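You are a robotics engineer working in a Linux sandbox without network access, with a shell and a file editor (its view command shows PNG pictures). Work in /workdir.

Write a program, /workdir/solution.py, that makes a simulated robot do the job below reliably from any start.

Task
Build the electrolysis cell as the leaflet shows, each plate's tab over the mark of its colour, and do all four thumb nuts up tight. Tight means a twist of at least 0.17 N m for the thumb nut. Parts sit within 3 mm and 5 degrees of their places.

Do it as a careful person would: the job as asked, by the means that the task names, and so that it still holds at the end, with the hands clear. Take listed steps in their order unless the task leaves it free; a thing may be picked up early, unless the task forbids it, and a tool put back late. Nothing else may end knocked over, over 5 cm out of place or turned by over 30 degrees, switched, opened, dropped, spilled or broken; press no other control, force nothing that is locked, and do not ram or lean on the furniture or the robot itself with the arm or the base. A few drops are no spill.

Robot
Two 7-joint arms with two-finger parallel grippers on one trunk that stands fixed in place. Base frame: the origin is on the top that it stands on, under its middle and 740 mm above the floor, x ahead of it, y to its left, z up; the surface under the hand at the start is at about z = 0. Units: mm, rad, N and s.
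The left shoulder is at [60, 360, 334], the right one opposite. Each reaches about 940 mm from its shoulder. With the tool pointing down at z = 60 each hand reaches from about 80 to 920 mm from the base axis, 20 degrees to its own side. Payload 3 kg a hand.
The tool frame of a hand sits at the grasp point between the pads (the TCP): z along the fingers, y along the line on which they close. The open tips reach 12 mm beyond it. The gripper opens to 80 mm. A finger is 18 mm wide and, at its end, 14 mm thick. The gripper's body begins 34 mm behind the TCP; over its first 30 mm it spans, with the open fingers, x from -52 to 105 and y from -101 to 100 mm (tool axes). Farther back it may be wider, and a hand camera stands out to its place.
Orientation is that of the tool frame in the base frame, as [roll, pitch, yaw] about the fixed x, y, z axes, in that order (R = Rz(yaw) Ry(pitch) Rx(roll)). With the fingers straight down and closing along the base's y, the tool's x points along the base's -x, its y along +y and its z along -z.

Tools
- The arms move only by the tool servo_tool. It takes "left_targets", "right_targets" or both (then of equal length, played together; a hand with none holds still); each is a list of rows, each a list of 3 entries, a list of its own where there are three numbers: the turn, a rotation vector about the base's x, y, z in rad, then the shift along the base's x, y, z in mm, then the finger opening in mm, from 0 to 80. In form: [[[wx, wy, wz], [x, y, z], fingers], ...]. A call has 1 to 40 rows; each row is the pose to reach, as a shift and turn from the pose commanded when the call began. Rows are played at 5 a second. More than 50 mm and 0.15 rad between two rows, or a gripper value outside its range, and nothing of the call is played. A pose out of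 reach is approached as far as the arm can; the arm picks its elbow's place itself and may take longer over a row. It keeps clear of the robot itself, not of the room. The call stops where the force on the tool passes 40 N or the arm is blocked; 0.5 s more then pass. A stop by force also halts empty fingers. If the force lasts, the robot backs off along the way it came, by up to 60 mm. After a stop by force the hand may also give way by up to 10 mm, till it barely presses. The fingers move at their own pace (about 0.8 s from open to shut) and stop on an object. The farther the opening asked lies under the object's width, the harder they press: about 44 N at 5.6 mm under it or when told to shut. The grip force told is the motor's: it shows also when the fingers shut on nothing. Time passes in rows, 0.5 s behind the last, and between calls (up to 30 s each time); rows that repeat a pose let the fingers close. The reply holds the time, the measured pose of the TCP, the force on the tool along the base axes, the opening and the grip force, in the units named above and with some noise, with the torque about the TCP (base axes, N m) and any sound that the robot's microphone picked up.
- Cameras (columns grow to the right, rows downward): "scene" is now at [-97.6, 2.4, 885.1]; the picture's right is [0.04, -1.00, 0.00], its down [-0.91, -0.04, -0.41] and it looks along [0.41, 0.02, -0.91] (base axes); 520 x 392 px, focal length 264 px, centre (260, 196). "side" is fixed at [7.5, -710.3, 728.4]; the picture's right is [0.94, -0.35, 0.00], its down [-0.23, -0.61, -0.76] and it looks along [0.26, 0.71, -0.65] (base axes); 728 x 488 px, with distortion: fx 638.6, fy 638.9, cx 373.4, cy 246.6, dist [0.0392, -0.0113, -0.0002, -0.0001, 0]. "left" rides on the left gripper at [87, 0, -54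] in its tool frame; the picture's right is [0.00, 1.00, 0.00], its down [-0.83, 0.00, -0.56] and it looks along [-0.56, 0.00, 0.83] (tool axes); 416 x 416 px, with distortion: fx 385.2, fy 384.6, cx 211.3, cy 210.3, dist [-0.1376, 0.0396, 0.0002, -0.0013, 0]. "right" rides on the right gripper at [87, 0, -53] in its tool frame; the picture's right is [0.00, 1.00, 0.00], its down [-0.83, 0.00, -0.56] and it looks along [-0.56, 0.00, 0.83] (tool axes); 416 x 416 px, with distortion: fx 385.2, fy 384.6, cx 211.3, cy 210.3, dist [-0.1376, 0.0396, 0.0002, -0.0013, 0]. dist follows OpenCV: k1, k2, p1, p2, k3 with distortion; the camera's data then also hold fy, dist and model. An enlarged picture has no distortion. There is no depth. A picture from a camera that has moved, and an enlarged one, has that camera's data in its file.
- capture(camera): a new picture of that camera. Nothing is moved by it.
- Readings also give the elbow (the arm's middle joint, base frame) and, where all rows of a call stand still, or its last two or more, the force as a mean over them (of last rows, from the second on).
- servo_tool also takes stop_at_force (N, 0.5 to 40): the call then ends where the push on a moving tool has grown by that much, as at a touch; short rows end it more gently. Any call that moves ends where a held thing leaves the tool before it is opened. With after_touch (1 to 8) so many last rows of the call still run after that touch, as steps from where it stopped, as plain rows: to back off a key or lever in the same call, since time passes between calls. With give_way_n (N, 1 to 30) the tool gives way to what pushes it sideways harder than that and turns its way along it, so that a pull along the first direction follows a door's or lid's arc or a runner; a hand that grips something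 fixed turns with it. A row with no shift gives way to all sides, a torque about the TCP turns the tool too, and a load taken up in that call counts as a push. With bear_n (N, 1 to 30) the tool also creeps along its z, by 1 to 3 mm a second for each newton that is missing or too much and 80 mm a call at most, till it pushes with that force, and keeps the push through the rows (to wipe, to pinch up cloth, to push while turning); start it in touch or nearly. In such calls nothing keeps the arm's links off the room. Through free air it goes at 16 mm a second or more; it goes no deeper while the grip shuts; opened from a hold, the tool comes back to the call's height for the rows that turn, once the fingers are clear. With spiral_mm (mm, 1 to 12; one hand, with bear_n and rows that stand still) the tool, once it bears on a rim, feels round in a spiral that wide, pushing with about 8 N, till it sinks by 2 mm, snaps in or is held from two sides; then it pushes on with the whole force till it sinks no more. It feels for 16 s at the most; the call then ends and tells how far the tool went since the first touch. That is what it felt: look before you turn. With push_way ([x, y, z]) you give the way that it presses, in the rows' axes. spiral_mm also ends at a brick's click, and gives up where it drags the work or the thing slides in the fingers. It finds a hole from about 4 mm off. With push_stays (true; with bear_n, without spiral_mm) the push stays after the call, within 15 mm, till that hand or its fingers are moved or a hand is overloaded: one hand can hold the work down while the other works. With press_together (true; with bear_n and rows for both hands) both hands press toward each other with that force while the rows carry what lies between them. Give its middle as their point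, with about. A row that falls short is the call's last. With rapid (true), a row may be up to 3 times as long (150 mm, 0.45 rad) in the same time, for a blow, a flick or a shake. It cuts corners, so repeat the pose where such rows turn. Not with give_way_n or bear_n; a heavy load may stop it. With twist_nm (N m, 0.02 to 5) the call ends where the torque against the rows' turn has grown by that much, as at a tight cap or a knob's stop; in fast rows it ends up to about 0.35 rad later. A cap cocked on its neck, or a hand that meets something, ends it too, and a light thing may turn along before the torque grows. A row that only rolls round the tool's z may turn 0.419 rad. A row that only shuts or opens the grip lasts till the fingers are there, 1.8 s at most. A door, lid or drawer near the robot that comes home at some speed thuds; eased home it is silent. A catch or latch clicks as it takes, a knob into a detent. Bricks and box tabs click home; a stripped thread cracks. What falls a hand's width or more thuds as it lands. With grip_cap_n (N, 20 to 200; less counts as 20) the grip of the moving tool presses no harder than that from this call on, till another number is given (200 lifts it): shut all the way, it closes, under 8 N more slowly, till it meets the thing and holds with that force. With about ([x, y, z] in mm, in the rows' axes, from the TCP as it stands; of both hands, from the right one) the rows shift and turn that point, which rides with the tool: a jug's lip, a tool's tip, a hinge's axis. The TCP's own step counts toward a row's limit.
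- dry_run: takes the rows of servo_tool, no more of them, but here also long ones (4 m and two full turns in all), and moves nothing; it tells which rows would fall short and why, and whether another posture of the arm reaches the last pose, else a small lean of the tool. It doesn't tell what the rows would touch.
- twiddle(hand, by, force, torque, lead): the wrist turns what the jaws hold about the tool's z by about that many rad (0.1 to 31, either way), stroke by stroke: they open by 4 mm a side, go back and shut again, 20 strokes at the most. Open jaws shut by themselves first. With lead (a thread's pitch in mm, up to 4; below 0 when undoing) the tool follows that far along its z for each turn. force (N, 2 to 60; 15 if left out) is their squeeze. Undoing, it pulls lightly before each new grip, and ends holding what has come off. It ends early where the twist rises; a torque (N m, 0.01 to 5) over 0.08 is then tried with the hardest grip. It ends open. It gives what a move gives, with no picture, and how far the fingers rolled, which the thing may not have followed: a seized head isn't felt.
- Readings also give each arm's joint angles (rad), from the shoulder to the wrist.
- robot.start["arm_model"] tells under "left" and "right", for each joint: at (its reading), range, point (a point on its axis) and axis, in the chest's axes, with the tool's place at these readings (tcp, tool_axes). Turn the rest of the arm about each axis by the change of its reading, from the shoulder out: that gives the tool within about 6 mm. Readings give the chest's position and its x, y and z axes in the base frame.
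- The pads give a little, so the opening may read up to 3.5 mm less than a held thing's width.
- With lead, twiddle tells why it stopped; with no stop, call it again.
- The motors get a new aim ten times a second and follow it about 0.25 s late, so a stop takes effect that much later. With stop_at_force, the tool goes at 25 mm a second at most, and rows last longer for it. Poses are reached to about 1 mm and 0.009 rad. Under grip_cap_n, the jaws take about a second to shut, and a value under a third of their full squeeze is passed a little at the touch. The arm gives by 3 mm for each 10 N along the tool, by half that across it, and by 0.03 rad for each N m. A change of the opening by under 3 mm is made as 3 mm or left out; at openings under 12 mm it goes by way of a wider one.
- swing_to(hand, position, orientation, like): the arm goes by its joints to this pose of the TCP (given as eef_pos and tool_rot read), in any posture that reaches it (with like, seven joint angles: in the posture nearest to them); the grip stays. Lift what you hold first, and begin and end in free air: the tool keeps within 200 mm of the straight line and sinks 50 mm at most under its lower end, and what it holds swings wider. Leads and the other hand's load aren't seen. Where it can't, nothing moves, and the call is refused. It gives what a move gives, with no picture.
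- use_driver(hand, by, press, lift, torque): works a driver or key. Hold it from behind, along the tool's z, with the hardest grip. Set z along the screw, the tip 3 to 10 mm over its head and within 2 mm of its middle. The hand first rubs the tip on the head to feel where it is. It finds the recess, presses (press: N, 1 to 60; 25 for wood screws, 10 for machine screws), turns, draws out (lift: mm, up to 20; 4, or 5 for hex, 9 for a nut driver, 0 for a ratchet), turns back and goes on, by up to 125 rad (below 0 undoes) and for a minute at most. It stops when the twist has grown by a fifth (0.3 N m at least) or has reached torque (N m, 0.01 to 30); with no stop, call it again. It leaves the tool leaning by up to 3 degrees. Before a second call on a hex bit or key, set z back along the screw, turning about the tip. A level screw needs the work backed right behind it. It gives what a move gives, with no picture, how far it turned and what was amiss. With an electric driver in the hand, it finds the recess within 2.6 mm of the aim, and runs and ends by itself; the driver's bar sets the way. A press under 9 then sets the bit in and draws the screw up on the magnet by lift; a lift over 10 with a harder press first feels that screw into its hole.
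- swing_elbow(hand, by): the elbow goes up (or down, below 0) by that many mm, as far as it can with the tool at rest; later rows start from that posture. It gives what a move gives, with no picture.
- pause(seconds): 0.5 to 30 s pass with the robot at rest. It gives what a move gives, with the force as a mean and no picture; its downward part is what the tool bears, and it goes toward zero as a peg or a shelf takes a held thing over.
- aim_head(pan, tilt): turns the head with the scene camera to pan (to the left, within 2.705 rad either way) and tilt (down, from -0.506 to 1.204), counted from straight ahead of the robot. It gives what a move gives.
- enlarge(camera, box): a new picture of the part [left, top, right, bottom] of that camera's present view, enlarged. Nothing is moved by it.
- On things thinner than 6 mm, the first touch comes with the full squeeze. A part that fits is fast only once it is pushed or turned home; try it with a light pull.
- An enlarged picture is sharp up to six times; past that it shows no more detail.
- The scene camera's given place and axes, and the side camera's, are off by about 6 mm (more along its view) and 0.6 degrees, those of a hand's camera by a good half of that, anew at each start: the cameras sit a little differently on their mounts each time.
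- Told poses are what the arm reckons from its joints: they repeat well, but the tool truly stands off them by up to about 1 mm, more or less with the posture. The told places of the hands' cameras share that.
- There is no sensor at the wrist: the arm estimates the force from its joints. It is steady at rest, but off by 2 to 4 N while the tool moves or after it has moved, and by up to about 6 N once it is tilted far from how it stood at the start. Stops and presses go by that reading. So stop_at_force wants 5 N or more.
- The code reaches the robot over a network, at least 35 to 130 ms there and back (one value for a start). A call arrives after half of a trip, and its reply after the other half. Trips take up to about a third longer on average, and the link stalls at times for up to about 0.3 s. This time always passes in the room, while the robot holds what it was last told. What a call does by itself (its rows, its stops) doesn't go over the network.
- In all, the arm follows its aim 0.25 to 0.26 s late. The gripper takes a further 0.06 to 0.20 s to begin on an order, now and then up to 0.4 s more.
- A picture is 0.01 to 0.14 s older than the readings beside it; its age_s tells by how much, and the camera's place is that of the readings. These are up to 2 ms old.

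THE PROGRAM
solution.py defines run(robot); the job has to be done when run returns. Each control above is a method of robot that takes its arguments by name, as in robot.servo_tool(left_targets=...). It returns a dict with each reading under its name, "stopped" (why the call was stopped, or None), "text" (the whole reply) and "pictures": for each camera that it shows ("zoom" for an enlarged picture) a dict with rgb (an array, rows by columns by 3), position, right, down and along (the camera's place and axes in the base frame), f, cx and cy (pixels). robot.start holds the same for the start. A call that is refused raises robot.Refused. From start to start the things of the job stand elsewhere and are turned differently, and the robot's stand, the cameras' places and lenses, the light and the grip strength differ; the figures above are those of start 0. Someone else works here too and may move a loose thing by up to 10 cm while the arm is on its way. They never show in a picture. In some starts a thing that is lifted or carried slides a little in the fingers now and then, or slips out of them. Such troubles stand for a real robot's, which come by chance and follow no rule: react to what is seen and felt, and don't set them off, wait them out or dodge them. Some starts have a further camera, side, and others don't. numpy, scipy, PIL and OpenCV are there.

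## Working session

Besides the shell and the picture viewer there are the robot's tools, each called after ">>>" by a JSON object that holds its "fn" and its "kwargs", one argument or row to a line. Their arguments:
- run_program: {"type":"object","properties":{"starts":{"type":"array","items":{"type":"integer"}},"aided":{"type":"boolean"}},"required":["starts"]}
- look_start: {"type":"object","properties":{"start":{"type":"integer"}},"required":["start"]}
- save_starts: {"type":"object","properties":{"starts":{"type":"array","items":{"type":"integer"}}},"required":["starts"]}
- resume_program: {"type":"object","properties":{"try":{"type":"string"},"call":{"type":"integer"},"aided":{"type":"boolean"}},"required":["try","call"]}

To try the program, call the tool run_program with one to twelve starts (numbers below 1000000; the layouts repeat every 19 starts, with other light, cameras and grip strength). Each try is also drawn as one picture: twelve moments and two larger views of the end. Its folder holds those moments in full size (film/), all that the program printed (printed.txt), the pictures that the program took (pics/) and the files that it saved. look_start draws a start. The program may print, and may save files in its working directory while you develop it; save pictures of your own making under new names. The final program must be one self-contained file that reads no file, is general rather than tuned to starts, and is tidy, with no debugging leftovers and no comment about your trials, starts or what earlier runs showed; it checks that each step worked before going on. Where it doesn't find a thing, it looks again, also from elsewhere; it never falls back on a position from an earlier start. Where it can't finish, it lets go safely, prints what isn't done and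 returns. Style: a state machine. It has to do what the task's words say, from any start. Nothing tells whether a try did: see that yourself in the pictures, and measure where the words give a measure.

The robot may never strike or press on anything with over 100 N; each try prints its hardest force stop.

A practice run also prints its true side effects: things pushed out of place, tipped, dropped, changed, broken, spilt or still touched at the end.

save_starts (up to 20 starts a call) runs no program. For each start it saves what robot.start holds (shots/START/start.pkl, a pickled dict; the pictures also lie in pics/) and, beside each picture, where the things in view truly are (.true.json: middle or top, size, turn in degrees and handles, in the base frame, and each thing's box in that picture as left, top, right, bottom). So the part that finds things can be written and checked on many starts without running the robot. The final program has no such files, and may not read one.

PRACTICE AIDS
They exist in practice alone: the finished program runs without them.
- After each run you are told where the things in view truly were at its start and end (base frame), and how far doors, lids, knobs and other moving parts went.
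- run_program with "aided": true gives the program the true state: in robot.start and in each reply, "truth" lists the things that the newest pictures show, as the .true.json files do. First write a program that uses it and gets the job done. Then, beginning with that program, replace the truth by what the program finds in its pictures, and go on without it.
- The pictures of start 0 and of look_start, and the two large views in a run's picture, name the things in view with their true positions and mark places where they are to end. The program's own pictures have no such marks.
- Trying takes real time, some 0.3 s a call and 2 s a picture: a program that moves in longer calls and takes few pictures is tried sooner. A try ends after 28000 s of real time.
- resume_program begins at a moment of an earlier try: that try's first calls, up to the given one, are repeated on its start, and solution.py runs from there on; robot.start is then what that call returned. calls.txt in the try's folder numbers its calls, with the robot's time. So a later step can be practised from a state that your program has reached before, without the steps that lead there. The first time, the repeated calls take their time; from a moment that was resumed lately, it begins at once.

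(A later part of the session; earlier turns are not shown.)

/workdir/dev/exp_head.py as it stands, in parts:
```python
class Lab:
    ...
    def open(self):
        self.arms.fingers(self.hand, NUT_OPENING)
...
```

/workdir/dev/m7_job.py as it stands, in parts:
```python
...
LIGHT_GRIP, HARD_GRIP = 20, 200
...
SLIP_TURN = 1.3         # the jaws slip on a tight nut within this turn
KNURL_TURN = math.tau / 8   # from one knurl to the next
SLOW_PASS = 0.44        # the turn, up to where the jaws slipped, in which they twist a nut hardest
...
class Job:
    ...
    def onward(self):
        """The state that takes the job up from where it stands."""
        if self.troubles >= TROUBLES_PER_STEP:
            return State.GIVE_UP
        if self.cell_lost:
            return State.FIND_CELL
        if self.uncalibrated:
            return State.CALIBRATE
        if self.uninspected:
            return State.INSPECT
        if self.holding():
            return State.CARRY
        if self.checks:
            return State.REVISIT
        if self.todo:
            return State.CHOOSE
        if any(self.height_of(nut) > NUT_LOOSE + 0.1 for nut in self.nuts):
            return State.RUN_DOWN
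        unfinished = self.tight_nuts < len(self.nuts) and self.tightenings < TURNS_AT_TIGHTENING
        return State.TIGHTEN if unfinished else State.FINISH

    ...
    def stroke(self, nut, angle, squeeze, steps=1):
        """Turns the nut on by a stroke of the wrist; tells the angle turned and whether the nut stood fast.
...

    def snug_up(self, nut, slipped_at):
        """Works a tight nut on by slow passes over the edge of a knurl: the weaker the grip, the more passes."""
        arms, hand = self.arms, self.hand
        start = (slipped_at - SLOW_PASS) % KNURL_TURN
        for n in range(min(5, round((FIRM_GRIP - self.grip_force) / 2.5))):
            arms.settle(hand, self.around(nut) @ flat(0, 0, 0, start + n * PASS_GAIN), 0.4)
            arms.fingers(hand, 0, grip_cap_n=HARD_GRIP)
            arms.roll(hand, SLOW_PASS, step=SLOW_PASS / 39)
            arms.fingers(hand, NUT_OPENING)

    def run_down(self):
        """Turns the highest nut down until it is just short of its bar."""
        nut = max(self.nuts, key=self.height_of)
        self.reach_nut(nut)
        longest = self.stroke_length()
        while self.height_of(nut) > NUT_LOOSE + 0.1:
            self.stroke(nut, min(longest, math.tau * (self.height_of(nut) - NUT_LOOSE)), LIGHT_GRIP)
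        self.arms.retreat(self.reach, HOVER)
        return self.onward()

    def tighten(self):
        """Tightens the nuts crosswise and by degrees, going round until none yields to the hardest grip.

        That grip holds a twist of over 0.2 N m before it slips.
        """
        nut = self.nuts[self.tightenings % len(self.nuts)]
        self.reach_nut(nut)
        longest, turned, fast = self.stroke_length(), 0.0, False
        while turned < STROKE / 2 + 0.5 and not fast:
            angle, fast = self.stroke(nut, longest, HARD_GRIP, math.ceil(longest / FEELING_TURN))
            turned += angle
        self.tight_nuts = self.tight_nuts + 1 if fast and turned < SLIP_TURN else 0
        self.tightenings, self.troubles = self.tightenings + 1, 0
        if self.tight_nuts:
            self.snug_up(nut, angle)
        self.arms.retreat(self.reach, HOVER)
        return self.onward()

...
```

```bash
cd /workdir; cat dev/m5_plan.py; cat dev/probe.py dev/probe_full.py dev/lib.py
```

```text
# ---------------------------------------------------------------- planning grips

TIP = 12.0              # how far the fingertips reach beyond the TCP
TIP_GAP = 0.7           # what they keep free of a surface below them
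LOW_LOOK, HOVER, HIGH_LOOK = 45.0, 25.0, 65.0
RELEASE = 8.0           # how far the fingers open to let a part go
DETOUR = 9.0            # the cost of setting a part down and taking it anew
DOWNWARD = np.array([0, 0, -1.0])
TABLE = box((-300, 1000), (-1000, 1000), (-50, 0))
PITCHES = (0, -0.2, 0.2, -0.35, 0.35, -0.47, 0.47, -0.6, 0.6)
PAD_HEIGHT = 19.0       # how far above the fingertips the pads still hold
DRAGS, NUDGES = (20.0, 30.0, 60.0, 110.0), (24.0, 16.0, 32.0, 40.0)
PRESS_LEANS = (0, -0.3, 0.5, 0.85)
STROKE = 3.6            # the turn of the wrist on a nut, where there is room for it
NUT_HELD = DOWN @ pose((0, 0, -7))
NUT_UPRIGHT = -0.994    # a held nut's axis along the tool's z, at the least
CAMERA_PLACE, CAMERA_SIGHT = np.array([87, 0, -54]), np.array([-0.45, 0, 0.893])


def gripper(tool, closed, opened):
    """The room that the gripper takes, with a margin, while the fingers go between two openings."""
    boxes = [box((-27, 27), (-103, 103), (-100, -31.5)), box((-34, 34), (-103, 103), (-100, -55)),
             box((-54, 0), (-24, 24), (-100, -43)), box((0, 80), (-10, 10), (-100, -55)),
             Box(pose(CAMERA_PLACE, (0, -0.59, 0)), np.full(3, 16.0))]
    for side in (-1, 1):
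        for x, thickness, z in ((10.5, 15, (-7, TIP + TIP_GAP)), (12, 22, (-20, -7)), (12, 29, (-32, -20))):
            boxes.append(box((-x, x), (side * (closed / 2 - 1), side * (opened / 2 + thickness)), z))
    return [solid.at(tool) for solid in boxes]


def corners_of(boxes):
    return np.concatenate([solid.corners() for solid in boxes])


def first_hit(points, way, boxes):
    """How far the points can go along the way before one of them enters a box."""
    nearest = math.inf
    for solid in boxes:
        enter, leave = crossings(points, way, solid)
        nearest = enter[enter < leave].min(initial=nearest)
    return nearest


class Clutter:
    """The things around a place."""

    def __init__(self, boxes, place, radius=170.0):
        self.boxes = [TABLE] + [b for b in boxes if off_slab(np.asarray(place), b.pose, b.half) < radius]
        points = np.concatenate([np.zeros((0, 3))] + [b.wires() for b in self.boxes[1:]])
        self.points = points[np.linalg.norm((points - place)[:, :2], axis=1) < radius]

    def leeway(self, boxes, way=DOWNWARD):
        """How far the boxes can go along the way; below 0 they have gone too far already."""
        return min(first_hit(corners_of(boxes), way, self.boxes), first_hit(self.points, -way, boxes))

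    def resting(self, shape, T):
        """The level pose in which the shape comes to rest at T's place, or None if it would tip there."""
        level = flat(*T[:3, 3], yaw_of(T))
        level = moved(level, self.leeway(shape.bulk(level)) * DOWNWARD)
        x, y, z = shape.half
        quarters = [box((a * x / 4, a * x), (b * y / 4, b * y), (-z, z)).at(level) for a in (-1, 1) for b in (-1, 1)]
        return level if all(self.leeway([quarter]) < 4.5 for quarter in quarters) else None


@dataclass
class Step:
    """A part of the cell and its seats in the cell's frame, which differ only by the part's symmetry."""
    shape: Shape
    seats: list
    guide_top: float    # the top of the pins or rods that it goes on
    highest: float      # how far above its seat they guide it well enough to let it go


def assembly():
    """The steps of the leaflet."""
    steps, foot = [], STACK_FOOT
    for shape, yaws in ((GASKET, (0, 1)), (ANODE, (1,)), (MEMBRANE, (0, 1)), (CATHODE, (0,)),
                        (GASKET, (0, 1)), (BLOCK, (0, 1))):
        half = shape.half[2]
        steps.append(Step(shape, [flat(0, 0, foot + half, yaw * math.pi) for yaw in yaws], PIN_TOP, PIN_TOP - 5 - foot))
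        foot += 2 * half
    for x in (ROD_X, -ROD_X):
        steps.append(Step(BAR, [flat(x, 0, foot + 4, yaw * math.pi / 2) for yaw in (1, -1)], ROD_TOP, 9))
    for x, y in RODS:
        steps.append(Step(NUT, [flat(x, y, NUT_SEAT, yaw * math.pi / 6) for yaw in range(12)], ROD_TOP, 1))
    return steps


def tidied(shape, T):
    """The same pose by the part's symmetry: face up, or for a nut with its y level."""
    if shape is NUT:
        return T @ flat(0, 0, 0, math.atan2(T[2, 1], T[2, 0]))
    return T @ DOWN if T[2, 2] < 0 else T


@dataclass
class Reach:
    """A pose of a hand's tool, the way in which the tool comes to it, and the posture above it."""
    hand: str
    tool: np.ndarray
    cost: float
    way: np.ndarray = field(default_factory=DOWNWARD.copy)
    width: float = 0.0      # of the part between the fingers
    opening: float = 0.0    # of the fingers around it
    on_floor: bool = False
    shift: np.ndarray = None    # the way along which shut fingers then move the part
    high: np.ndarray = None

    def back(self, distance):
        return moved(self.tool, -distance * self.way)

    def alike(self, other):
        return (other is not None and self.hand == other.hand and (self.shift is None) == (other.shift is None)
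                and math.dist(self.tool[:3, 3], other.tool[:3, 3]) < 25
                and (self.tool[:3, :3] * other.tool[:3, :3]).sum() > 1 + 2 * math.cos(0.25))

    def same_spots(self, other):
        """Whether the fingers, of either hand, come down at the same spots."""
        return math.dist(self.tool[:2, 3], other.tool[:2, 3]) < 7 and abs(self.tool[:3, 1] @ other.tool[:3, 1]) > 0.95


class Planner:
    """Chooses how parts are taken, put on the cell and set down."""

    def __init__(self, room, joints):
        self.room, self.joints = room, joints
        self.failed, self.outlooks = [], []     # what not to try again in the same way

    def cheapest(self, options, distance, extra=None, like=None):
        """The option that costs least with its posture, of those that the tool can draw back from.

        Options like an earlier plan are favoured, and those like a failed one are shunned.
        """
        for option in options:
            option.cost += sum(1.5 * option.alike(other) + 2 * option.same_spots(other) for other in self.failed)
            option.cost -= 1.5 * option.alike(like)
        best = None
        for option in sorted(options, key=lambda entry: entry.cost):
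            limit = best.cost - 0.1 if best else math.inf
            if option.cost >= limit:
                break
            q, cost = self.room.posture(option.hand, option.tool, self.joints(option.hand))
            cost += option.cost
            if extra and cost < limit:
                cost += extra(option, q)
            if cost >= limit:
                continue
            low = self.room.glide(option.hand, q, option.back(distance))
            high = None if low is None else self.room.above(option.hand, low, HIGH_LOOK)
            if high is not None:
                best = replace(option, cost=cost, high=high)
        return best

    def lookout(self, point, distance):
        """A hand's pose for a look at the point from that far, or None."""
        choices = []
        for hand, yaw, lean in itertools.product(HANDS, np.arange(12) * math.tau / 12, (0, -0.3, 0.3)):
            tool = flat(0, 0, 0, yaw) @ DOWN @ pose(turn=(0, lean, 0))
            tool[:3, 3] = point - tool[:3, :3] @ (CAMERA_PLACE + distance * CAMERA_SIGHT)
            q, cost = self.room.posture(hand, tool, self.joints(hand), travelling=True)
            if q is not None and not hidden(carry(tool, CAMERA_PLACE), point[None], LEAFLET.bulk(self.room.leaflet))[0]:
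                again = sum(apart(tool, seen)[0] < 100 and apart(tool, seen)[1] < 1.2 for seen in self.outlooks)
                choices.append(Reach(hand, tool, cost + abs(lean + 0.15) + 3 * again, high=q))
        best = min(choices, key=lambda choice: choice.cost, default=None)
        self.outlooks += [best.tool] if best else []
        return best

    def circuit(self, hand, stations):
        """Postures for looks at the cell from these stations, turned to the side that suits the arm best."""
        rounds = [[self.room.posture(hand, flat(*self.room.cell[:3, 3], n * math.tau / 8) @ station @ DOWN, None, True)
                   for station in stations] for n in range(8)]
        best = min(rounds, key=lambda stops: sum(min(cost, 20) for _, cost in stops))
        return [q for q, _ in best if q is not None]

    def placing(self, step, hand, held, width, clutter, like=None):
        """How the hand, with the part at held in its frame, puts it on the cell; None if it can't."""
        if held[2, 2] > (NUT_UPRIGHT if step.shape is NUT else -0.85):
            return None
        if step.shape is NUT:
            held = pose(held[:3, 3]) @ DOWN
        options = []
        for seat in step.seats:
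            tool = self.room.cell @ seat @ inverse(held)
            lift = max(0, -clutter.leeway(gripper(tool, width, width + RELEASE)))
            if lift <= step.highest:
                options.append(Reach(hand, moved(tool, (0, 0, lift)), 0.04 * lift, width=width))
        return self.cheapest(options, HOVER, self.turning_cost if step.shape is NUT else None, like)

    def turning_cost(self, option, q):
        forth = self.room.roll_range(option.hand, q)[1]
        return math.inf if forth < 1.2 else 0.8 * max(0, STROKE - forth)

    def turning(self, place):
        """How a hand best takes a nut that is on its rod at this place in the cell's frame, to turn it on."""
        tools = [self.room.cell @ flat(*place, n * math.tau / 12) @ inverse(NUT_HELD) for n in range(12)]
        return self.cheapest([Reach(hand, tool, 0.0) for tool in tools for hand in HANDS], HOVER, self.turning_cost)

    def grips(self, shape, T, clutter):
        """The grips with which the fingers can close on the part at T."""
        for hold in shape.holds:
            solid = hold.solid.at(T)
            along, closing = solid.pose[:3, :2].T
            if abs(closing[2]) > (0.25 if shape is NUT else 0.75):
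                continue
            lines = [closing]
            if abs(closing[2]) > 0.03 and shape is not NUT:
                lines.append(closing * (1, 1, 0) / math.hypot(*closing[:2]))
            wires = solid.wires()
            for line, sign in itertools.product(lines, (1, -1)):
                side = np.cross(sign * line, DOWNWARD) / math.hypot(*line[:2])
                plumb = np.c_[side, sign * line, np.cross(side, sign * line)]
                up = T[:3, 2] @ plumb
                square = np.clip(math.atan2(-up[0], -up[2]), -0.8, 0.8)
                pitches = [pitch for pitch in PITCHES if abs(pitch - square) > 0.05] + [square]
                for pitch, offset in itertools.product(pitches, hold.offsets):
                    tool = pose(solid.pose[:3, 3] + offset * along)
                    tool[:3, :3] = plumb @ pose(turn=(0, pitch, 0))[:3, :3]
                    askew = math.acos(np.clip(-tool[:3, 2] @ T[:3, 2], -1, 1)) + math.acos(min(1, line @ closing))
                    cost = hold.cost + 0.04 * abs(offset) + tilt_of(tool) + 3 * askew
                    yield from self.closing_on(wires, hold.bite, Reach("", tool, cost, way=plumb[:, 2]), clutter)

    @staticmethod
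    def closing_on(wires, bite, grip, clutter):
        """Centres the tool on a hold and lowers it as far as is good or the clutter lets it."""
        points = carry(inverse(grip.tool), wires)
        points = points[abs(points[:, 0]) < 8]
        low, high = points[:, 1].min(), points[:, 1].max()
        tops = [points[abs(points[:, 1] - y) < 0.9, 2].min() for y in (low, high)]
        bite = min(bite, max(4, bite - abs(tops[0] - tops[1]) / 2))
        tool = grip.tool @ pose((0, (low + high) / 2, max(tops) + bite - TIP))
        for play in (5, 2.5):
            opening = high - low + 2 * play
            short = max(0, -clutter.leeway(gripper(tool, high - low, opening), grip.way))
            if 1.5 < bite - short < PAD_HEIGHT - abs(tops[0] - tops[1]) and opening < 79:
                cost = grip.cost + 0.15 * min(short, 8) + 1.5 / (bite - short) + 0.3 * (5 - play)
                yield replace(grip, tool=moved(tool, -short * grip.way), cost=cost, width=high - low,
                              opening=opening, on_floor=bite - short < 4)
            if not short:
                break

    def picking(self, step, T, boxes, cell_clutter, like=None):
        """The best grip on the part at T, with an eye to putting it on the cell; None if there is none."""
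        onward = {}

        def placing_cost(option, q):
            held = inverse(option.tool) @ T
            if step.shape is NUT and held[2, 2] < NUT_UPRIGHT:
                held = NUT_HELD
            key = (option.hand, *np.round(held[:3, 3] / 4), *np.round(held[:3, :3].ravel() * 12))
            if key not in onward:
                placing = self.placing(step, option.hand, held, option.width, cell_clutter)
                onward[key] = min(placing.cost, DETOUR - 1) if placing else DETOUR
            return onward[key]

        grips = self.grips(step.shape, T, Clutter(boxes, T[:3, 3]))
        options = [replace(grip, hand=hand) for grip in grips for hand in HANDS]
        return self.cheapest(options, LOW_LOOK, placing_cost, like)

    def presses(self, shape, T, points, clutter):
        """The ways in which shut fingers can come down on the part at T, at these shares of its half sizes."""
        top, level, options = Clutter(shape.bulk(T), T[:3, 3]), flat(*T[:3, 3], yaw_of(T)), []
        spots = carry(level, shape.half * np.c_[points, np.ones(len(points))])
        for lean in PRESS_LEANS:
            on_tip = DOWN @ pose(turn=(0, lean, 0)) @ pose((9 * np.sign(lean), 0, -TIP))
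            for spot, n in itertools.product(spots, range(12)):
                tool = flat(*spot, n * math.tau / 12) @ on_tip
                tool = moved(tool, (top.leeway(gripper(tool, 2, 2)) + TIP_GAP) * DOWNWARD)
                height = tool[2, 3] - T[2, 3] - TIP
                cost = DETOUR + 0.03 * math.dist(spot[:2], T[:2, 3]) + 0.1 * height + 5 * abs(lean)
                if clutter.leeway(gripper(tool, 2, 2), tool[:3, 2]) > -2:
                    options += [Reach(hand, tool, cost, way=tool[:3, 2]) for hand in HANDS
                                if self.room.posture(hand, tool)[0] is not None]
            if len(options) > 30:
                break
        return options

    def tried(self, shift):
        """How many drags in about this direction have failed."""
        return sum(other.shift is not None and shift @ other.shift > 0.8 * math.hypot(*shift) * math.hypot(*other.shift)
                   for other in self.failed)

    def drags(self, shape, T, clutter, overlap):
        """The shifts by which the part at T can be dragged, each with the pose it comes to and the presses for it.

        On its way it may overlap other things by that much more than it seems to do where it lies.
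        A sheet that leans steeply is pressed on its high side, which tips it level on what it leans on.
        """
        if shape.half[1] > 20 and abs(T[2, 1]) > 0.2:
            uphill = np.sign(T[2, 1])
            for length in NUDGES:
                shift = flat(0, 0, 0, yaw_of(T))[:3, 1] * uphill * length
                lying = clutter.resting(shape, moved(T, shift))
                if lying is not None and lying[2, 3] < T[2, 3] + 8 and self.tried(shift) < 2:
                    points = [(x, 0.8 * uphill) for x in (0, -0.3, 0.3)]
                    yield shift, lying, self.presses(shape, moved(lying, -shift), points, clutter), True
        presses = self.presses(shape, T, list(itertools.product((0, -0.7, 0.7), (0, -0.6, 0.6))), clutter)
        now, ways = min(-2, clutter.leeway(shape.bulk(T))), []
        for length, n in itertools.product(DRAGS, range(12)):
            shift = flat(0, 0, 0, n * math.tau / 12)[:3, 0] * length
            depth = max(0, now - min(clutter.leeway(shape.bulk(moved(T, k / 5 * shift))) for k in range(1, 6)))
            cost = 2 * length + math.dist(T[:3, 3] + shift, TABLE_MIDDLE) + 20 * depth + 100 * self.tried(shift)
            ways += [(cost, shift)] if depth < overlap else []
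        for _, shift in sorted(ways, key=lambda way: way[0]):
            yield shift, clutter.resting(shape, moved(T, shift)), presses, False

    def dragging(self, step, T, boxes, cell_clutter, like=None, anywhere=False):
        """How to press on a part with shut fingers and drag it to where it can be gripped, or anywhere; or None."""
        clutter = Clutter(boxes, T[:3, 3], 260)

        def blocked(option, q):
            end = moved(option.tool, option.shift)
            free = clutter.leeway(gripper(end, 2, 2)) > -2 and self.room.glide(option.hand, q, end) is not None
            return 0 if free else math.inf

        plans = []
        for shift, lying, presses, levels in self.drags(step.shape, T, clutter, 12 if anywhere else 0.5):
            grip = self.picking(step, lying, boxes, cell_clutter) if presses and lying is not None else None
            option = (grip or anywhere) and self.cheapest([replace(press, shift=shift) for press in presses],
                                                          LOW_LOOK, blocked, like)
            if option and levels:
                return option
            plans += [((grip.cost if grip else 2 * DETOUR) + 3 * self.tried(shift), option)] if option else []
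            if len(plans) > 4:
                break
        return min(plans, key=lambda plan: plan[0])[1] if plans else None

    @staticmethod
    def release_pose(shape, held, width):
        """The tool's pose over a flat top at the origin that lets the part go as level and low as can be."""
        up = (DOWN @ held)[:3, 2]
        lean, axis = math.acos(np.clip(up[2], -1, 1)), np.array([up[1], -up[0], 0]) / (math.hypot(*up[:2]) + 1e-9)
        choices = []
        for angle in np.minimum(lean, np.arange(7) * 0.15):
            tool = pose(turn=angle * axis) @ DOWN
            tool = moved(tool, -(tool @ held)[:3, 3])
            part, fingers = (corners_of(boxes)[:, 2].min()
                             for boxes in (shape.bulk(tool @ held), gripper(tool, width, width + RELEASE)))
            fall = max(0, part - fingers)
            choices.append((0.1 * fall + (fall / 14) ** 4 - 3 * angle, moved(tool, (0, 0, fall - part))))
        return min(choices, key=lambda choice: choice[0])[1]

    def setting_down(self, step, hand, held, width, boxes, cell_clutter):
        """How to lay the held part on a free spot where it is easy to take, and how it will lie there."""
        shape = step.shape
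        release = self.release_pose(shape, held, width)
        half = abs(corners_of(shape.boxes)).max(0)
        level = flat(0, 0, half[2], yaw_of(release @ held))
        footprint = box((-half[0] - 12, half[0] + 12), (-half[1] - 24, half[1] + 24), (-half[2], half[2]))
        spots = grid((400, 0, 0), (210, 560), 35)
        here = tool_poses(hand, self.joints(hand))[0, :3, 3]
        costs = 6 * np.maximum(0, 100 - self.room.off_leaflet(spots))
        for place, near in [(self.room.cell, 180)] + [(failed.tool, 70) for failed in self.failed]:
            costs += 6 * np.maximum(0, near - np.linalg.norm((spots - place[:3, 3])[:, :2], axis=1))
        costs += np.linalg.norm(spots - here, axis=1) + np.linalg.norm(spots - TABLE_MIDDLE, axis=1)
        for spot in spots[np.argsort(costs)]:
            clutter, options = Clutter(boxes, spot), []
            for yaw in np.arange(8) * math.tau / 8:
                place = flat(*spot, yaw)
                room_taken = footprint.at(place @ level)
                floor = -clutter.leeway([room_taken])
                even = all(first_hit(corner[None], DOWNWARD, clutter.boxes) + floor < 0.5
                           for corner in room_taken.corners()[::2]) and floor < 6
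                tool = moved(place @ release, (0, 0, floor))
                if even and clutter.leeway(gripper(tool, width, width + RELEASE)) > -0.5:
                    options.append(Reach(hand, tool, 0.0, width=width))
            option = self.cheapest(options, LOW_LOOK)
            if option:
                lying = option.tool @ inverse(release) @ level
                again = self.picking(step, lying, boxes, cell_clutter)
                if again and again.cost < DETOUR:
                    return option, lying
        raise Trouble(f"there is no free spot to set the {shape.name} down")


def _nut(job, nut, truth=None):
    place = carry(job.room.cell, nut.place)
    ts = [t for t in truth or job.arms.reading.get("truth") or [] if t["name"] == "thumb nut" and math.dist(t["centre"][:2], place[:2]) < 10]
    return ts[0]["yaw"] if ts else float("nan")
_snug = Job.snug_up; _GAINS = []
def _snugged(self, nut, at):
    a = _nut(self, nut); _snug(self, nut, at)
    _GAINS.append("%d:%.0f" % ([n is nut for n in self.nuts].index(True), (a - _nut(self, nut) + 180) % 360 - 180))
Job.snug_up = _snugged
def probe(job):
    arms = job.arms; print("visits", job.tightenings, "gains", _GAINS)
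    for k, nut in enumerate(job.nuts):
        job.reach_nut(nut); hand = job.hand; y0 = _nut(job, nut); loads = []
        if y0 != y0: print("PROBE nut", k, "not listed"); arms.retreat(job.reach, HOVER); continue
        for _ in range(5):
            goal = job.around(nut)
            arms.settle(hand, goal @ flat(0, 0, 0, (yaw_of(goal) - math.radians(_nut(job, nut))) % (math.pi / 4)), 0.4)
            z = np.mean([arms.call("pause", seconds=0.5)[hand + "_moment"][2] for _ in range(2)])
            arms.fingers(hand, 0, grip_cap_n=HARD_GRIP); g = arms.grip_force(hand)
            arms.roll(hand, 0.06); loads.append(arms.reading[hand + "_moment"][2] - z)
            arms.fingers(hand, NUT_OPENING)
        print("PROBE nut", k, hand, "grip", g, "mean %.2f N m" % np.mean(loads), np.round(loads, 2).tolist(), "yielded %.0f deg in all" % ((y0 - _nut(job, nut) + 180) % 360 - 180))
        arms.retreat(job.reach, HOVER)
    arms.park()


def run(robot):
    job = Job(robot); job.run()
    print("job ended at", job.arms.reading["clock"])
    if len(job.nuts) == 4: probe(job)
import sys,glob,pickle; sys.path.insert(0,'/workdir/dev')
from load import *
from mont import mont
for _f in ('m0_head','m1_body','m2_arms','m3_shapes','m4_sight','m5_plan','m6_world','m7_job'):
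    exec(compile(open(f'/workdir/dev/{_f}.py').read(),_f,'exec'))
np.set_printoptions(precision=2,suppress=True,linewidth=200)
NAMES={'cell gasket':GASKET,'anode plate':ANODE,'cathode plate':CATHODE,'membrane frame':MEMBRANE,'top cell block':BLOCK,'clamp bar':BAR,'thumb nut':NUT,'cell base':CELL}
SH={s.name:s for s in (GASKET,ANODE,CATHODE,MEMBRANE,BLOCK,BAR,NUT,CELL,SHEET_TRAY,BAR_TRAY,LEAFLET)}
def tpose(t):
    T=flat(*t['centre'],math.radians(t['yaw'])); n=t['name']
    if 'anode' in n: T=T@flat(12,0,0,math.pi)
    if 'cathode' in n: T=T@flat(-12,0,0,0)
    if 'bar' in n: T=T@flat(0,0,0,math.pi/2)
    if 'base' in n: T[2,3]=0
    if n=='leaflet': T=T@flat(0,-96.5,-133,math.pi/2)
    return T
def fingers_at(tool,w): return [box((-12,12),(s*(w/2-2),s*(w/2+32)),(-34,14)).at(tool) for s in(-1,1)]
def draw(v,items,k=2,blocks=()):
    im=cv2.resize(np.uint8(np.clip(v.rgb[:,:,::-1],0,255)),None,fx=k,fy=k,interpolation=cv2.INTER_CUBIC)
    for sh,T in items:
        if T is None: continue
        p,n,o,w,q=match(sh,T,v,2.0,blocks)
        for u,g in zip(v.project(carry(T,p)),q/(1+o**4)):
            cv2.circle(im,tuple(int(x) for x in np.round(((u+.5)*k-.5)*8)),9,(0,255,0) if g>.4 else (255,0,255),-1,cv2.LINE_AA,3)
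    return im
_C={}
def views(run):
    if run not in _C: _C.clear(); _C[run]=pickle.load(open(glob.glob(f'/workdir/runs/*{run}/views.pkl')[0],'rb'))
    return _C[run]
def view(run,i):
    d=views(run)[i]; v=View.__new__(View); v.camera=Camera(); v.camera.mount=d['mount']
    v.rgb=np.float32(d['rgb']); v.told,v.focal,v.centre,v.grain,v.layers=d['told'],d['focal'],d['centre'],d['grain'],{}
    v.known=np.unpackbits(d['known'])[:v.rgb.shape[0]*v.rgb.shape[1]].reshape(v.rgb.shape[:2])>0
    v.blocks=fingers_at(d['tool'],d['width']); v.d=d
    return v
def world_at(run,i):
    d=views(run)[i]; room=Room(); room.cell=d['cell']; W=World(room)
    for t,(n,T) in zip(W.trays+[W.leaflet],d['fixtures']): t.pose=T
    room.leaflet=W.leaflet.pose
    W.loose=[Thing(SH[n],T) for n,T in d['loose']]; W.built=[Thing(SH[n],T) for n,T in d['built']]
    part=None
    if d['part'] and d['part'][1] is not None: part=min([t for t in W.known() if t.shape.name==d['part'][0]],key=lambda t:apart(t.pose,d['part'][1])[0])
    return d,room,W,part,assembly()[min(11,len(W.built))]
```

```bash
cd /workdir; python3 - <<'E'
import re
p='dev/m7_job.py'; s=open(p).read()
a=s.index('KNURL_TURN = '); b=s.index('STEEP = ')
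s=s[:a]+'''BRISK_TURN = 2.4        # the turn in which the slipping jaws work a tight nut on, knurl by knurl
FIRM_GRIP = 34.0        # a hardest grip that falls short of this force is made up for by brisk turns
BRISK_ROUNDS = 3
TURNS_AT_TIGHTENING = 48
'''+s[b:]
a=s.index('    def snug_up('); b=s.index('    def run_down(')
s=s[:a]+s[b:]
s=s.replace('''        if self.tight_nuts:
            self.snug_up(nut, angle)
''','''        if self.tight_nuts and self.grip_force < FIRM_GRIP:
            self.stroke(nut, min(longest, BRISK_TURN), HARD_GRIP)
''')
s=s.replace('''        unfinished = self.tight_nuts < len(self.nuts) and self.tightenings < TURNS_AT_TIGHTENING
''','''        rounds = BRISK_ROUNDS if self.grip_force < FIRM_GRIP else 1
        unfinished = self.tight_nuts < rounds * len(self.nuts) and self.tightenings < TURNS_AT_TIGHTENING
''')
s=s.replace('''        That grip holds a twist of over 0.2 N m before it slips.
''','''        A firm grip holds a twist of over 0.2 N m before it slips; a weak one holds more in a brisk turn than in a slow one.
''')
open(p,'w').write(s)
E
diff dev/m7_job.py dev_bak9/m7_job.py; cat runs/057_start57/printed.txt | tail -12; cat runs/057_start94/printed.txt | tail -8; cat runs/057_start75/printed.txt | tail -8; for r in 050 051 052 053 054 055 056; do echo == $r; tail -25 runs/${r}_start200/printed.txt | cut -c1-220; done
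```

```text
13,16c13
< BRISK_TURN = 2.4        # the turn in which the slipping jaws work a tight nut on, knurl by knurl
< FIRM_GRIP = 34.0        # a hardest grip that falls short of this force is made up for by brisk turns
< BRISK_ROUNDS = 3
< TURNS_AT_TIGHTENING = 48
---
> TURNS_AT_TIGHTENING = 36
69d65
<         self.grip_force = 0.0   # of the jaws in their last stroke
117,118c113
<         rounds = BRISK_ROUNDS if self.grip_force < FIRM_GRIP else 1
<         unfinished = self.tight_nuts < rounds * len(self.nuts) and self.tightenings < TURNS_AT_TIGHTENING
---
>         unfinished = self.tight_nuts < len(self.nuts) and self.tightenings < TURNS_AT_TIGHTENING
506d500
<         self.grip_force = arms.grip_force(hand)
534c528
<         A firm grip holds a twist of over 0.2 N m before it slips; a weak one holds more in a brisk turn than in a slow one.
---
>         That grip holds a twist of over 0.2 N m before it slips.
544,545d537
<         if self.tight_nuts and self.grip_force < FIRM_GRIP:
<             self.stroke(nut, min(longest, BRISK_TURN), HARD_GRIP)
The cell is built and its four nuts are tight.
job ended at 2121.2
visits 16 gains ['0:9', '1:6', '2:0', '0:7', '1:-1', '2:0', '3:5']
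PROBE nut 0 right grip 21.1 mean 0.33 N m [0.08, 0.64, 0.2, 0.5, 0.24] yielded 7 deg in all
PROBE nut 1 right grip 20.8 mean 0.32 N m [0.3, 0.23, 0.36, 0.33, 0.36] yielded 1 deg in all
PROBE nut 2 right grip 20.3 mean 0.22 N m [0.02, 0.37, 0.02, 0.33, 0.36] yielded 0 deg in all
PROBE nut 3 right grip 20.7 mean 0.29 N m [0.34, 0.36, 0.29, 0.16, 0.3] yielded 2 deg in all
APPROACH: no plan for taking the cathode plate holds
The cell is built and its four nuts are tight.
job ended at 2076.9
visits 12 gains ['0:8', '1:9', '2:7', '3:7']
PROBE nut 0 right grip 21.8 mean 0.22 N m [0.2, 0.16, 0.34, 0.22, 0.18] yielded 11 deg in all
PROBE nut 1 right grip 21.8 mean 0.18 N m [0.09, 0.24, 0.24, 0.16, 0.14] yielded 15 deg in all
PROBE nut 2 right grip 22.1 mean 0.24 N m [0.12, 0.29, 0.26, 0.2, 0.34] yielded 1 deg in all
PROBE nut 3 right grip 22.1 mean 0.28 N m [0.36, 0.25, 0.22, 0.22, 0.34] yielded 5 deg in all
APPROACH: the thumb nut is not where it was
The cell is built and its four nuts are tight.
job ended at 2186.2
visits 16 gains ['0:17', '1:7', '0:7', '1:7', '2:7', '3:7']
PROBE nut 0 right grip 21.5 mean 0.27 N m [0.15, 0.23, 0.3, 0.19, 0.48] yielded 3 deg in all
PROBE nut 1 right grip 21.5 mean 0.30 N m [0.26, 0.25, 0.51, 0.17, 0.3] yielded 4 deg in all
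PROBE nut 2 right grip 21.7 mean 0.28 N m [0.38, 0.3, 0.24, 0.34, 0.12] yielded 1 deg in all
PROBE nut 3 right grip 21.7 mean 0.16 N m [0.22, 0.12, 0.1, 0.2, 0.14] yielded 2 deg in all
== 050
Traceback (most recent call last):
  File "solution.py", line 2483, in run
    leaf = next(t for t in truth if t["name"] == "leaflet")
StopIteration
== 051
nut [221.0, 78.0, 79.0] right grip 23.7 M0 -0.07 max twist 0.29 wrist 20.2 deg nut yaw 121.0 -> 123.0
     0.08/23.0 0.10/23.0 0.07/23.0 0.00/23.0 0.04/23.0 -0.05/23.0 -0.10/23.0 -0.05/23.0 -0.02/23.0 -0.07/23.0 -0.05/23.0 0.00/22.6 0.06/22.6 -0.12/22.6 -0.05/22.6 -0.03/22.6 -0.04/22.6 -0.10/22.6 -0.08/22.2 -0.10/22.2 -0
nut [180.0, -8.0, 79.0] right grip 24.1 M0 -0.19 max twist 0.29 wrist 2.3 deg nut yaw -129.0 -> -129.0
     0.07/21.4 0.22/21.4 0.22/21.4 0.29/21.4
nut [231.0, -1.0, 79.0] right grip 23.9 M0 0.0 max twist 0.11 wrist 20.4 deg nut yaw -34.0 -> -40.0
     0.01/21.8 0.02/21.8 0.10/21.8 0.02/21.8 -0.01/21.8 0.03/21.8 0.01/21.8 0.03/21.8 0.03/21.8 0.09/22.2 0.03/22.2 0.09/22.2 0.11/22.2 0.07/22.2 0.07/22.2 0.03/22.2 0.00/22.2 0.00/22.6 0.03/22.6 0.01/22.6 0.07/22.6 -0.0
nut [169.0, 71.0, 79.0] right grip 23.6 M0 0.04 max twist 0.11 wrist 20.2 deg nut yaw 169.0 -> 169.0
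     0.09/23.0 0.08/23.0 0.03/22.6 0.02/23.0 0.00/22.6 -0.06/22.6 -0.13/22.6 -0.11/22.6 -0.15/22.6 -0.08/22.6 -0.06/22.6 -0.05/22.6 -0.06/22.2 -0.08/22.2 -0.10/22.2 -0.12/22.2 -0.05/21.8 -0.09/21.8 -0.07/21.8 -0.11/21.8 
== 052
MEASURE nut [221.0, 78.0, 79.0] right grip 24.0 zero -0.10 -0.06 held 0.14 N m nut turned 1 deg | 0.08/21.4 0.11/21.4 0.19/21.4 0.16/21.4 0.23/21.4
MEASURE nut [180.0, -8.0, 79.0] right grip 23.9 zero -0.12 -0.12 held 0.15 N m nut turned 4 deg | 0.09/21.4 0.13/21.4 0.08/21.4 0.08/21.4 0.12/21.4 0.15/21.4 0.13/21.4 0.20/21.4 0.17/21.4 0.16/21.4
MEASURE nut [231.0, -2.0, 79.0] right grip 23.8 zero -0.06 -0.10 held 0.16 N m nut turned 4 deg | 0.13/21.4 0.15/21.4 0.17/21.4 0.14/21.4 0.13/21.4 0.11/21.4 0.14/21.4 0.10/21.4 0.14/21.8 0.14/21.8
MEASURE nut [169.0, 71.0, 79.0] right grip 24.7 zero -0.04 -0.09 held 0.15 N m nut turned 4 deg | 0.08/21.4 0.07/21.4 0.10/21.4 0.13/21.4 0.19/21.4 0.13/21.4 0.15/21.4 0.10/21.4 0.11/21.8 0.13/21.8
== 053
NUT 0 [221.0, 78.0, 79.0] right yaw 121.0
 creep zero -0.14 0.19/21.4/121.0 0.07/21.4/121.0 0.00/21.4/120.0 0.05/21.4/120.0 -0.01/21.4/120.0 0.00/21.4/120.0 -0.01/21.4/120.0 -0.01/21.4/120.0 -0.03/21.4/120.0 0.02/21.4/120.0 -0.02/21.4/120.0 0.00/21.4/120.0 0.03/
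 zero after -0.10 120.0
 twiddle 0.17 ['clock: 1528.0', 'fingers rolled: 0.0', 'strokes: 2', 'stopped: the twist at the wrist rose to the torque asked for'] yaw 119.0
 twiddle 0.3 ['clock: 1536.0', 'fingers rolled: 1.501', 'strokes: 2'] yaw 119.0
NUT 1 [180.0, -8.0, 79.0] right yaw -129.0
 fast 0.4 -0.07/21.4/-130.0 yaw -130.0
 fast 0.4 -0.08/21.4/-130.0 yaw -130.0
servo_tool was refused: row 1 steps farther than a row can; nothing moved
 fast 1.2 0.00/21.4/-130.0 yaw -130.0
servo_tool was refused: row 1 steps farther than a row can; nothing moved
 fast 1.2 -0.17/21.4/-130.0 yaw -130.0
servo_tool was refused: row 1 steps farther than a row can; nothing moved
 fast 1.2 -0.07/21.4/-130.0 yaw -130.0
NUT 2 [231.0, -3.0, 79.0] right yaw -34.0
 undo zero -0.01 -0.28/21.4/-20.0 -0.11/21.4/-5.0 -0.09/21.4/10.0 0.04/21.4/25.0 -0.08/21.4/40.0 -0.05/21.4/55.0 -0.03/21.4/70.0 0.01/21.4/85.0 0.01/21.4/100.0 yaw 100.0
 redo zero -0.04 -0.05 -0.04,-0.10/21.4/93.0 0.06,0.03/21.4/85.0 -0.14,-0.16/21.4/78.0 -0.02,-0.07/21.4/70.0 -0.03,-0.07/21.4/63.0 -0.03,-0.08/21.4/56.0 0.02,-0.03/21.4/48.0 -0.02,-0.07/21.4/41.0 -0.04,-0.04/21.4/34.0 -0
== 054
NUT 1 [180.0, -8.0, 79.0] right yaw -129.0
  slow.02 [-108.0, -124.0, '0.24/23.0/-125.0', '0.09/23.0/-126.0']
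  slow.005 [-105.0, -124.0, '0.20/22.2/-127.0', '0.15/22.6/-129.0']
  steps [-108.0, -120.0, '0.13/22.2/-126.0', '0.16/22.6/-128.0']
  dither [-107.0, -127.0, '0.29/22.2/-128.0', '0.18/22.2/-129.0']
  hammer [-108.0, -124.0, '0.16/22.2/-127.0', '0.08/22.6/-126.0']
  level 0.17 0.00/21.4/-126.0 stopped in row 3 (right hand): the torque grew by the amount asked; the commanded pose is now the measured one
  level 0.21 -0.02/21.4/-126.0 stopped in row 3 (right hand): the torque grew by the amount asked; the commanded pose is now the measured one
  level 0.25 -0.20/21.4/-126.0 stopped in row 3 (right hand): the torque grew by the amount asked; the commanded pose is now the measured one
  level 0.3 -0.14/21.4/-126.0 stopped in row 3 (right hand): the torque grew by the amount asked; the commanded pose is now the measured one
NUT 2 [230.0, -3.0, 79.0] right yaw -34.0
  curve zero 0.01 -0.12/21.4/1.0 -0.08/21.4/-1.0 0.02/21.4/-4.0 0.01/21.4/-7.0 0.00/21.4/-9.0 0.04/21.4/-12.0 -0.02/21.4/-15.0 0.04/21.4/-18.0 0.04/21.4/-20.0 0.06/21.4/-23.0 0.09/21.4/-26.0 0.15/21.4/-28.0 0.17/21.4/-31
  curve zero -0.05 0.02/21.4/3.0 -0.03/21.4/0.0 -0.03/21.4/-2.0 0.03/21.4/-5.0 0.11/21.4/-8.0 0.01/21.4/-11.0 -0.02/21.4/-14.0 0.10/21.4/-16.0 0.16/21.4/-19.0 0.17/21.4/-21.0 0.17/21.4/-24.0 0.36/21.4/-27.0 0.21/21.4/-29
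  curve zero -0.04 0.02/21.4/4.0 0.00/21.4/2.0 0.02/21.4/-1.0 0.04/21.4/-4.0 0.00/21.4/-7.0 -0.06/21.4/-10.0 0.00/21.4/-12.0 0.06/21.4/-15.0 0.02/21.4/-18.0 0.17/21.4/-21.0 0.16/21.4/-23.0 0.18/21.4/-25.0 0.18/21.4/-28.0
== 055
NUT 1 [180.0, -8.0, 79.0] right yaw -129.0
  slow.005 [-129.0, '0.19/22.2/-131.0', '0.12/22.2/-133.0', '0.13/22.6/-135.0', '0.17/22.6/-136.0']
   probe ['0.21 -136.0', '0.21 -136.0', '0.40 -136.0']
NUT 3 [169.0, 70.0, 79.0] right yaw 169.0
  calls.012 [169.0, '0.11/22.2/166.0', '0.15/22.2/164.0', '0.21/22.2/162.0', '0.16/22.2/160.0']
   probe ['0.42 160.0', '0.33 160.0', '0.17 159.0']
NUT 0 [220.0, 77.0, 79.0] right yaw 121.0
  rows .02 per 1 s [121.0, '0.19/21.8/119.0', '0.20/22.2/118.0', '-0.01/21.8/116.0', '0.15/22.2/114.0']
   probe ['0.42 114.0', '0.29 114.0', '0.18 114.0']
NUT 2 [231.0, -2.0, 79.0] right yaw -34.0
  calls.03 [-34.0, '0.27/22.2/-35.0', '0.19/22.2/-36.0', '0.09/22.2/-38.0', '0.10/22.2/-39.0']
   probe ['0.24 -39.0', '0.30 -39.0', '0.37 -39.0']
== 056
snug nut 0 grip 24.1 gain 5 deg
snug nut 1 grip 24.2 gain 4 deg
snug nut 2 grip 23.9 gain 6 deg
snug nut 3 grip 24.5 gain 4 deg
tight 4
PROBE nut 0 right grip 24.2 mean 0.30 N m [0.24, 0.32, 0.4, 0.18, 0.34] yielded 1 deg in all
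PROBE nut 1 right grip 24.2 mean 0.27 N m [0.28, 0.29, 0.18, 0.34, 0.28] yielded 1 deg in all
PROBE nut 2 right grip 24.0 mean 0.28 N m [0.18, 0.3, 0.3, 0.41, 0.18] yielded 1 deg in all
PROBE nut 3 right grip 24.0 mean 0.30 N m [0.34, 0.32, 0.35, 0.3, 0.18] yielded 1 deg in all
```

```bash
cd /workdir; cat runs/057_start86/printed.txt | cut -c1-200; ls runs/057_start86/pics | grep png | tr '\n' ' '; sed -n 50,160p runs/057_start86/calls.txt | cut -c1-160
```

```text
CARRY: the part slipped out of the fingers
CHECK: the gasket is not on the cell
ALIGN: the right hand did not get where it should: stopped in row 3 (right hand): the force on the tool changed by as much as was asked; the commanded pose now lies on the row's line, as far along as 
ALIGN: the right hand did not get where it should: stopped in row 3 (right hand): the force on the tool changed by as much as was asked; the commanded pose now lies on the row's line, as far along as 
ALIGN: the right hand did not get where it should: stopped in row 3 (right hand): the force on the tool changed by as much as was asked; the commanded pose now lies on the row's line, as far along as 
CARRY: the part slipped out of the fingers
CHECK: the gasket is not on the cell
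APPROACH: the gasket is not where it was
APPROACH: the gasket is not where it was
APPROACH: the gasket is not where it was
APPROACH: the gasket is not where it was
APPROACH: the gasket is not where it was
APPROACH: the gasket is not where it was
Not done: gasket not on; anode plate not on; membrane frame not on; cathode plate not on; gasket not on; top block not on; clamp bar not on; clamp bar not on; thumb nut not on; thumb nut not on; thumb
job ended at 365.3
000_left.png 000_right.png 000_scene.png 000_side.png 007_scene.png 008_zoom.png 009_zoom.png 010_zoom.png 011_zoom.png 012_zoom.png 013_zoom.png 017_left.png 021_left.png 024_left.png 028_left.png 036_right.png 040_right.png 043_right.png 047_right.png 051_right.png 055_right.png 059_right.png 064_right.png 075_right.png 081_right.png 085_right.png 089_right.png 094_right.png 104_right.png 108_right.png 115_right.png 118_right.png 125_right.png 129_right.png 135_right.png 141_right.png 144_right.png 148_right.png 151_right.png 155_right.png 159_scene.png 160_zoom.png 161_zoom.png 162_zoom.png 163_zoom.png 164_zoom.png 165_zoom.png 168_right.png 174_left.png 181_right.png 185_right.png 188_right.png 193_scene.png 194_zoom.png 195_zoom.png 196_zoom.png 197_zoom.png 198_zoom.png 199_zoom.png 202_right.png 208_left.png 211_left.png 216_scene.png 217_zoom.png 218_zoom.png 219_zoom.png 220_zoom.png 221_zoom.png 222_zoom.png 225_right.png 230_left.png 235_right.png 239_right.png 244_left.png 248_left.png 252_scene.png 253_zoom.png 254_zoom.png 255_zoom.png 256_zoom.png 257_zoom.png 258_zoom.png 50 80.8 s servo_tool
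51 81.8 s pause
52 81.9 s capture
53 83.9 s servo_tool
54 85.2 s servo_tool
55 86.6 s servo_tool
56 88.0 s servo_tool
57 89.1 s servo_tool
58 90.3 s servo_tool
59 91.5 s servo_tool
60 92.5 s pause
61 92.6 s capture
62 95.9 s swing_to
63 97.1 s servo_tool
64 98.2 s servo_tool
65 99.2 s pause
66 99.3 s capture
67 103.0 s swing_to
68 104.1 s pause
69 104.2 s capture
70 112.5 s swing_to
71 113.6 s pause
72 113.6 s capture
73 115.9 s servo_tool
74 118.7 s servo_tool
75 119.8 s pause
76 119.9 s capture
77 121.6 s servo_tool
78 123.0 s servo_tool
79 124.4 s servo_tool
80 125.8 s servo_tool
81 127.1 s servo_tool
82 128.3 s servo_tool
83 129.4 s servo_tool
84 130.5 s pause
85 130.6 s capture
86 133.6 s swing_to
87 134.7 s pause
88 134.7 s capture
89 136.5 s servo_tool
90 138.4 s servo_tool
91 139.6 s servo_tool
92 140.3 s servo_tool
93 141.4 s pause
94 141.5 s capture
95 146.9 s swing_to
96 148.0 s pause
97 148.1 s capture
98 149.7 s servo_tool
99 151.6 s servo_tool
100 152.8 s servo_tool
101 153.5 s servo_tool
102 154.6 s pause
103 154.7 s capture
104 160.1 s swing_to
105 161.1 s pause
106 161.2 s capture
107 162.8 s servo_tool
108 164.7 s servo_tool
109 165.9 s servo_tool
110 166.7 s servo_tool
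111 167.7 s pause
112 167.8 s capture
113 173.3 s swing_to
114 174.5 s servo_tool
115 177.0 s swing_to
116 178.1 s pause
117 178.2 s capture
118 180.2 s swing_to
119 181.3 s pause
120 181.4 s capture
121 188.0 s swing_to
122 189.0 s pause
123 189.1 s capture
124 194.8 s servo_tool
125 195.8 s pause
126 195.9 s capture
127 198.8 s servo_tool
128 199.9 s pause
129 200.0 s capture
130 202.8 s swing_to
131 205.9 s swing_to
132 207.2 s aim_head
133 207.2 s capture
134 207.3 s enlarge
135 207.4 s enlarge
136 207.4 s enlarge
137 207.5 s enlarge
138 207.6 s enlarge
139 207.7 s enlarge
140 213.1 s swing_to
141 214.1 s pause
142 214.2 s capture
143 221.1 s swing_to
144 226.0 s swing_to
145 227.3 s swing_to
146 228.4 s pause
147 228.4 s capture
148 231.9 s swing_to
149 235.9 s swing_to
150 240.1 s swing_to
151 241.1 s swing_to
152 242.2 s pause
153 242.3 s capture
154 254.0 s swing_to
155 255.0 s pause
156 255.1 s capture
157 258.8 s servo_tool
158 259.8 s pause
159 259.9 s capture
160 262.8 s swing_to
```

```bash
cd /workdir; python3 - <<'E'
import cv2, numpy as np
ims=[]
for n in ('064','075','081','085','089','108','115','118'):
    im=cv2.imread(f'runs/057_start86/pics/{n}_right.png'); cv2.putText(im,n,(5,20),0,0.7,(0,255,255),2); ims.append(im)
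cv2.imwrite('v/a.png',np.vstack([np.hstack(ims[:4]),np.hstack(ims[4:])]))
E
cat runs/057_start86/pics/085_right.json; cat dev/load.py; nproc
```

```text
{"position": [97.9, 44.3, 223.0], "right": [0.0012, 1.0, -0.0021], "down": [0.8264, 0.0001, 0.5632], "along": [0.5632, -0.0024, -0.8264], "f": 385.2, "cx": 211.3, "cy": 210.3, "fy": 384.6, "dist": [-0.1376, 0.0396, 0.0002, -0.0013, 0], "model": "radial", "age_s": 0.025}import pickle,glob,numpy as np
def data(s):
    return pickle.load(open(glob.glob(f'/workdir/runs/01[56]_start{s}/data.pkl')[0],'rb'))
2
```

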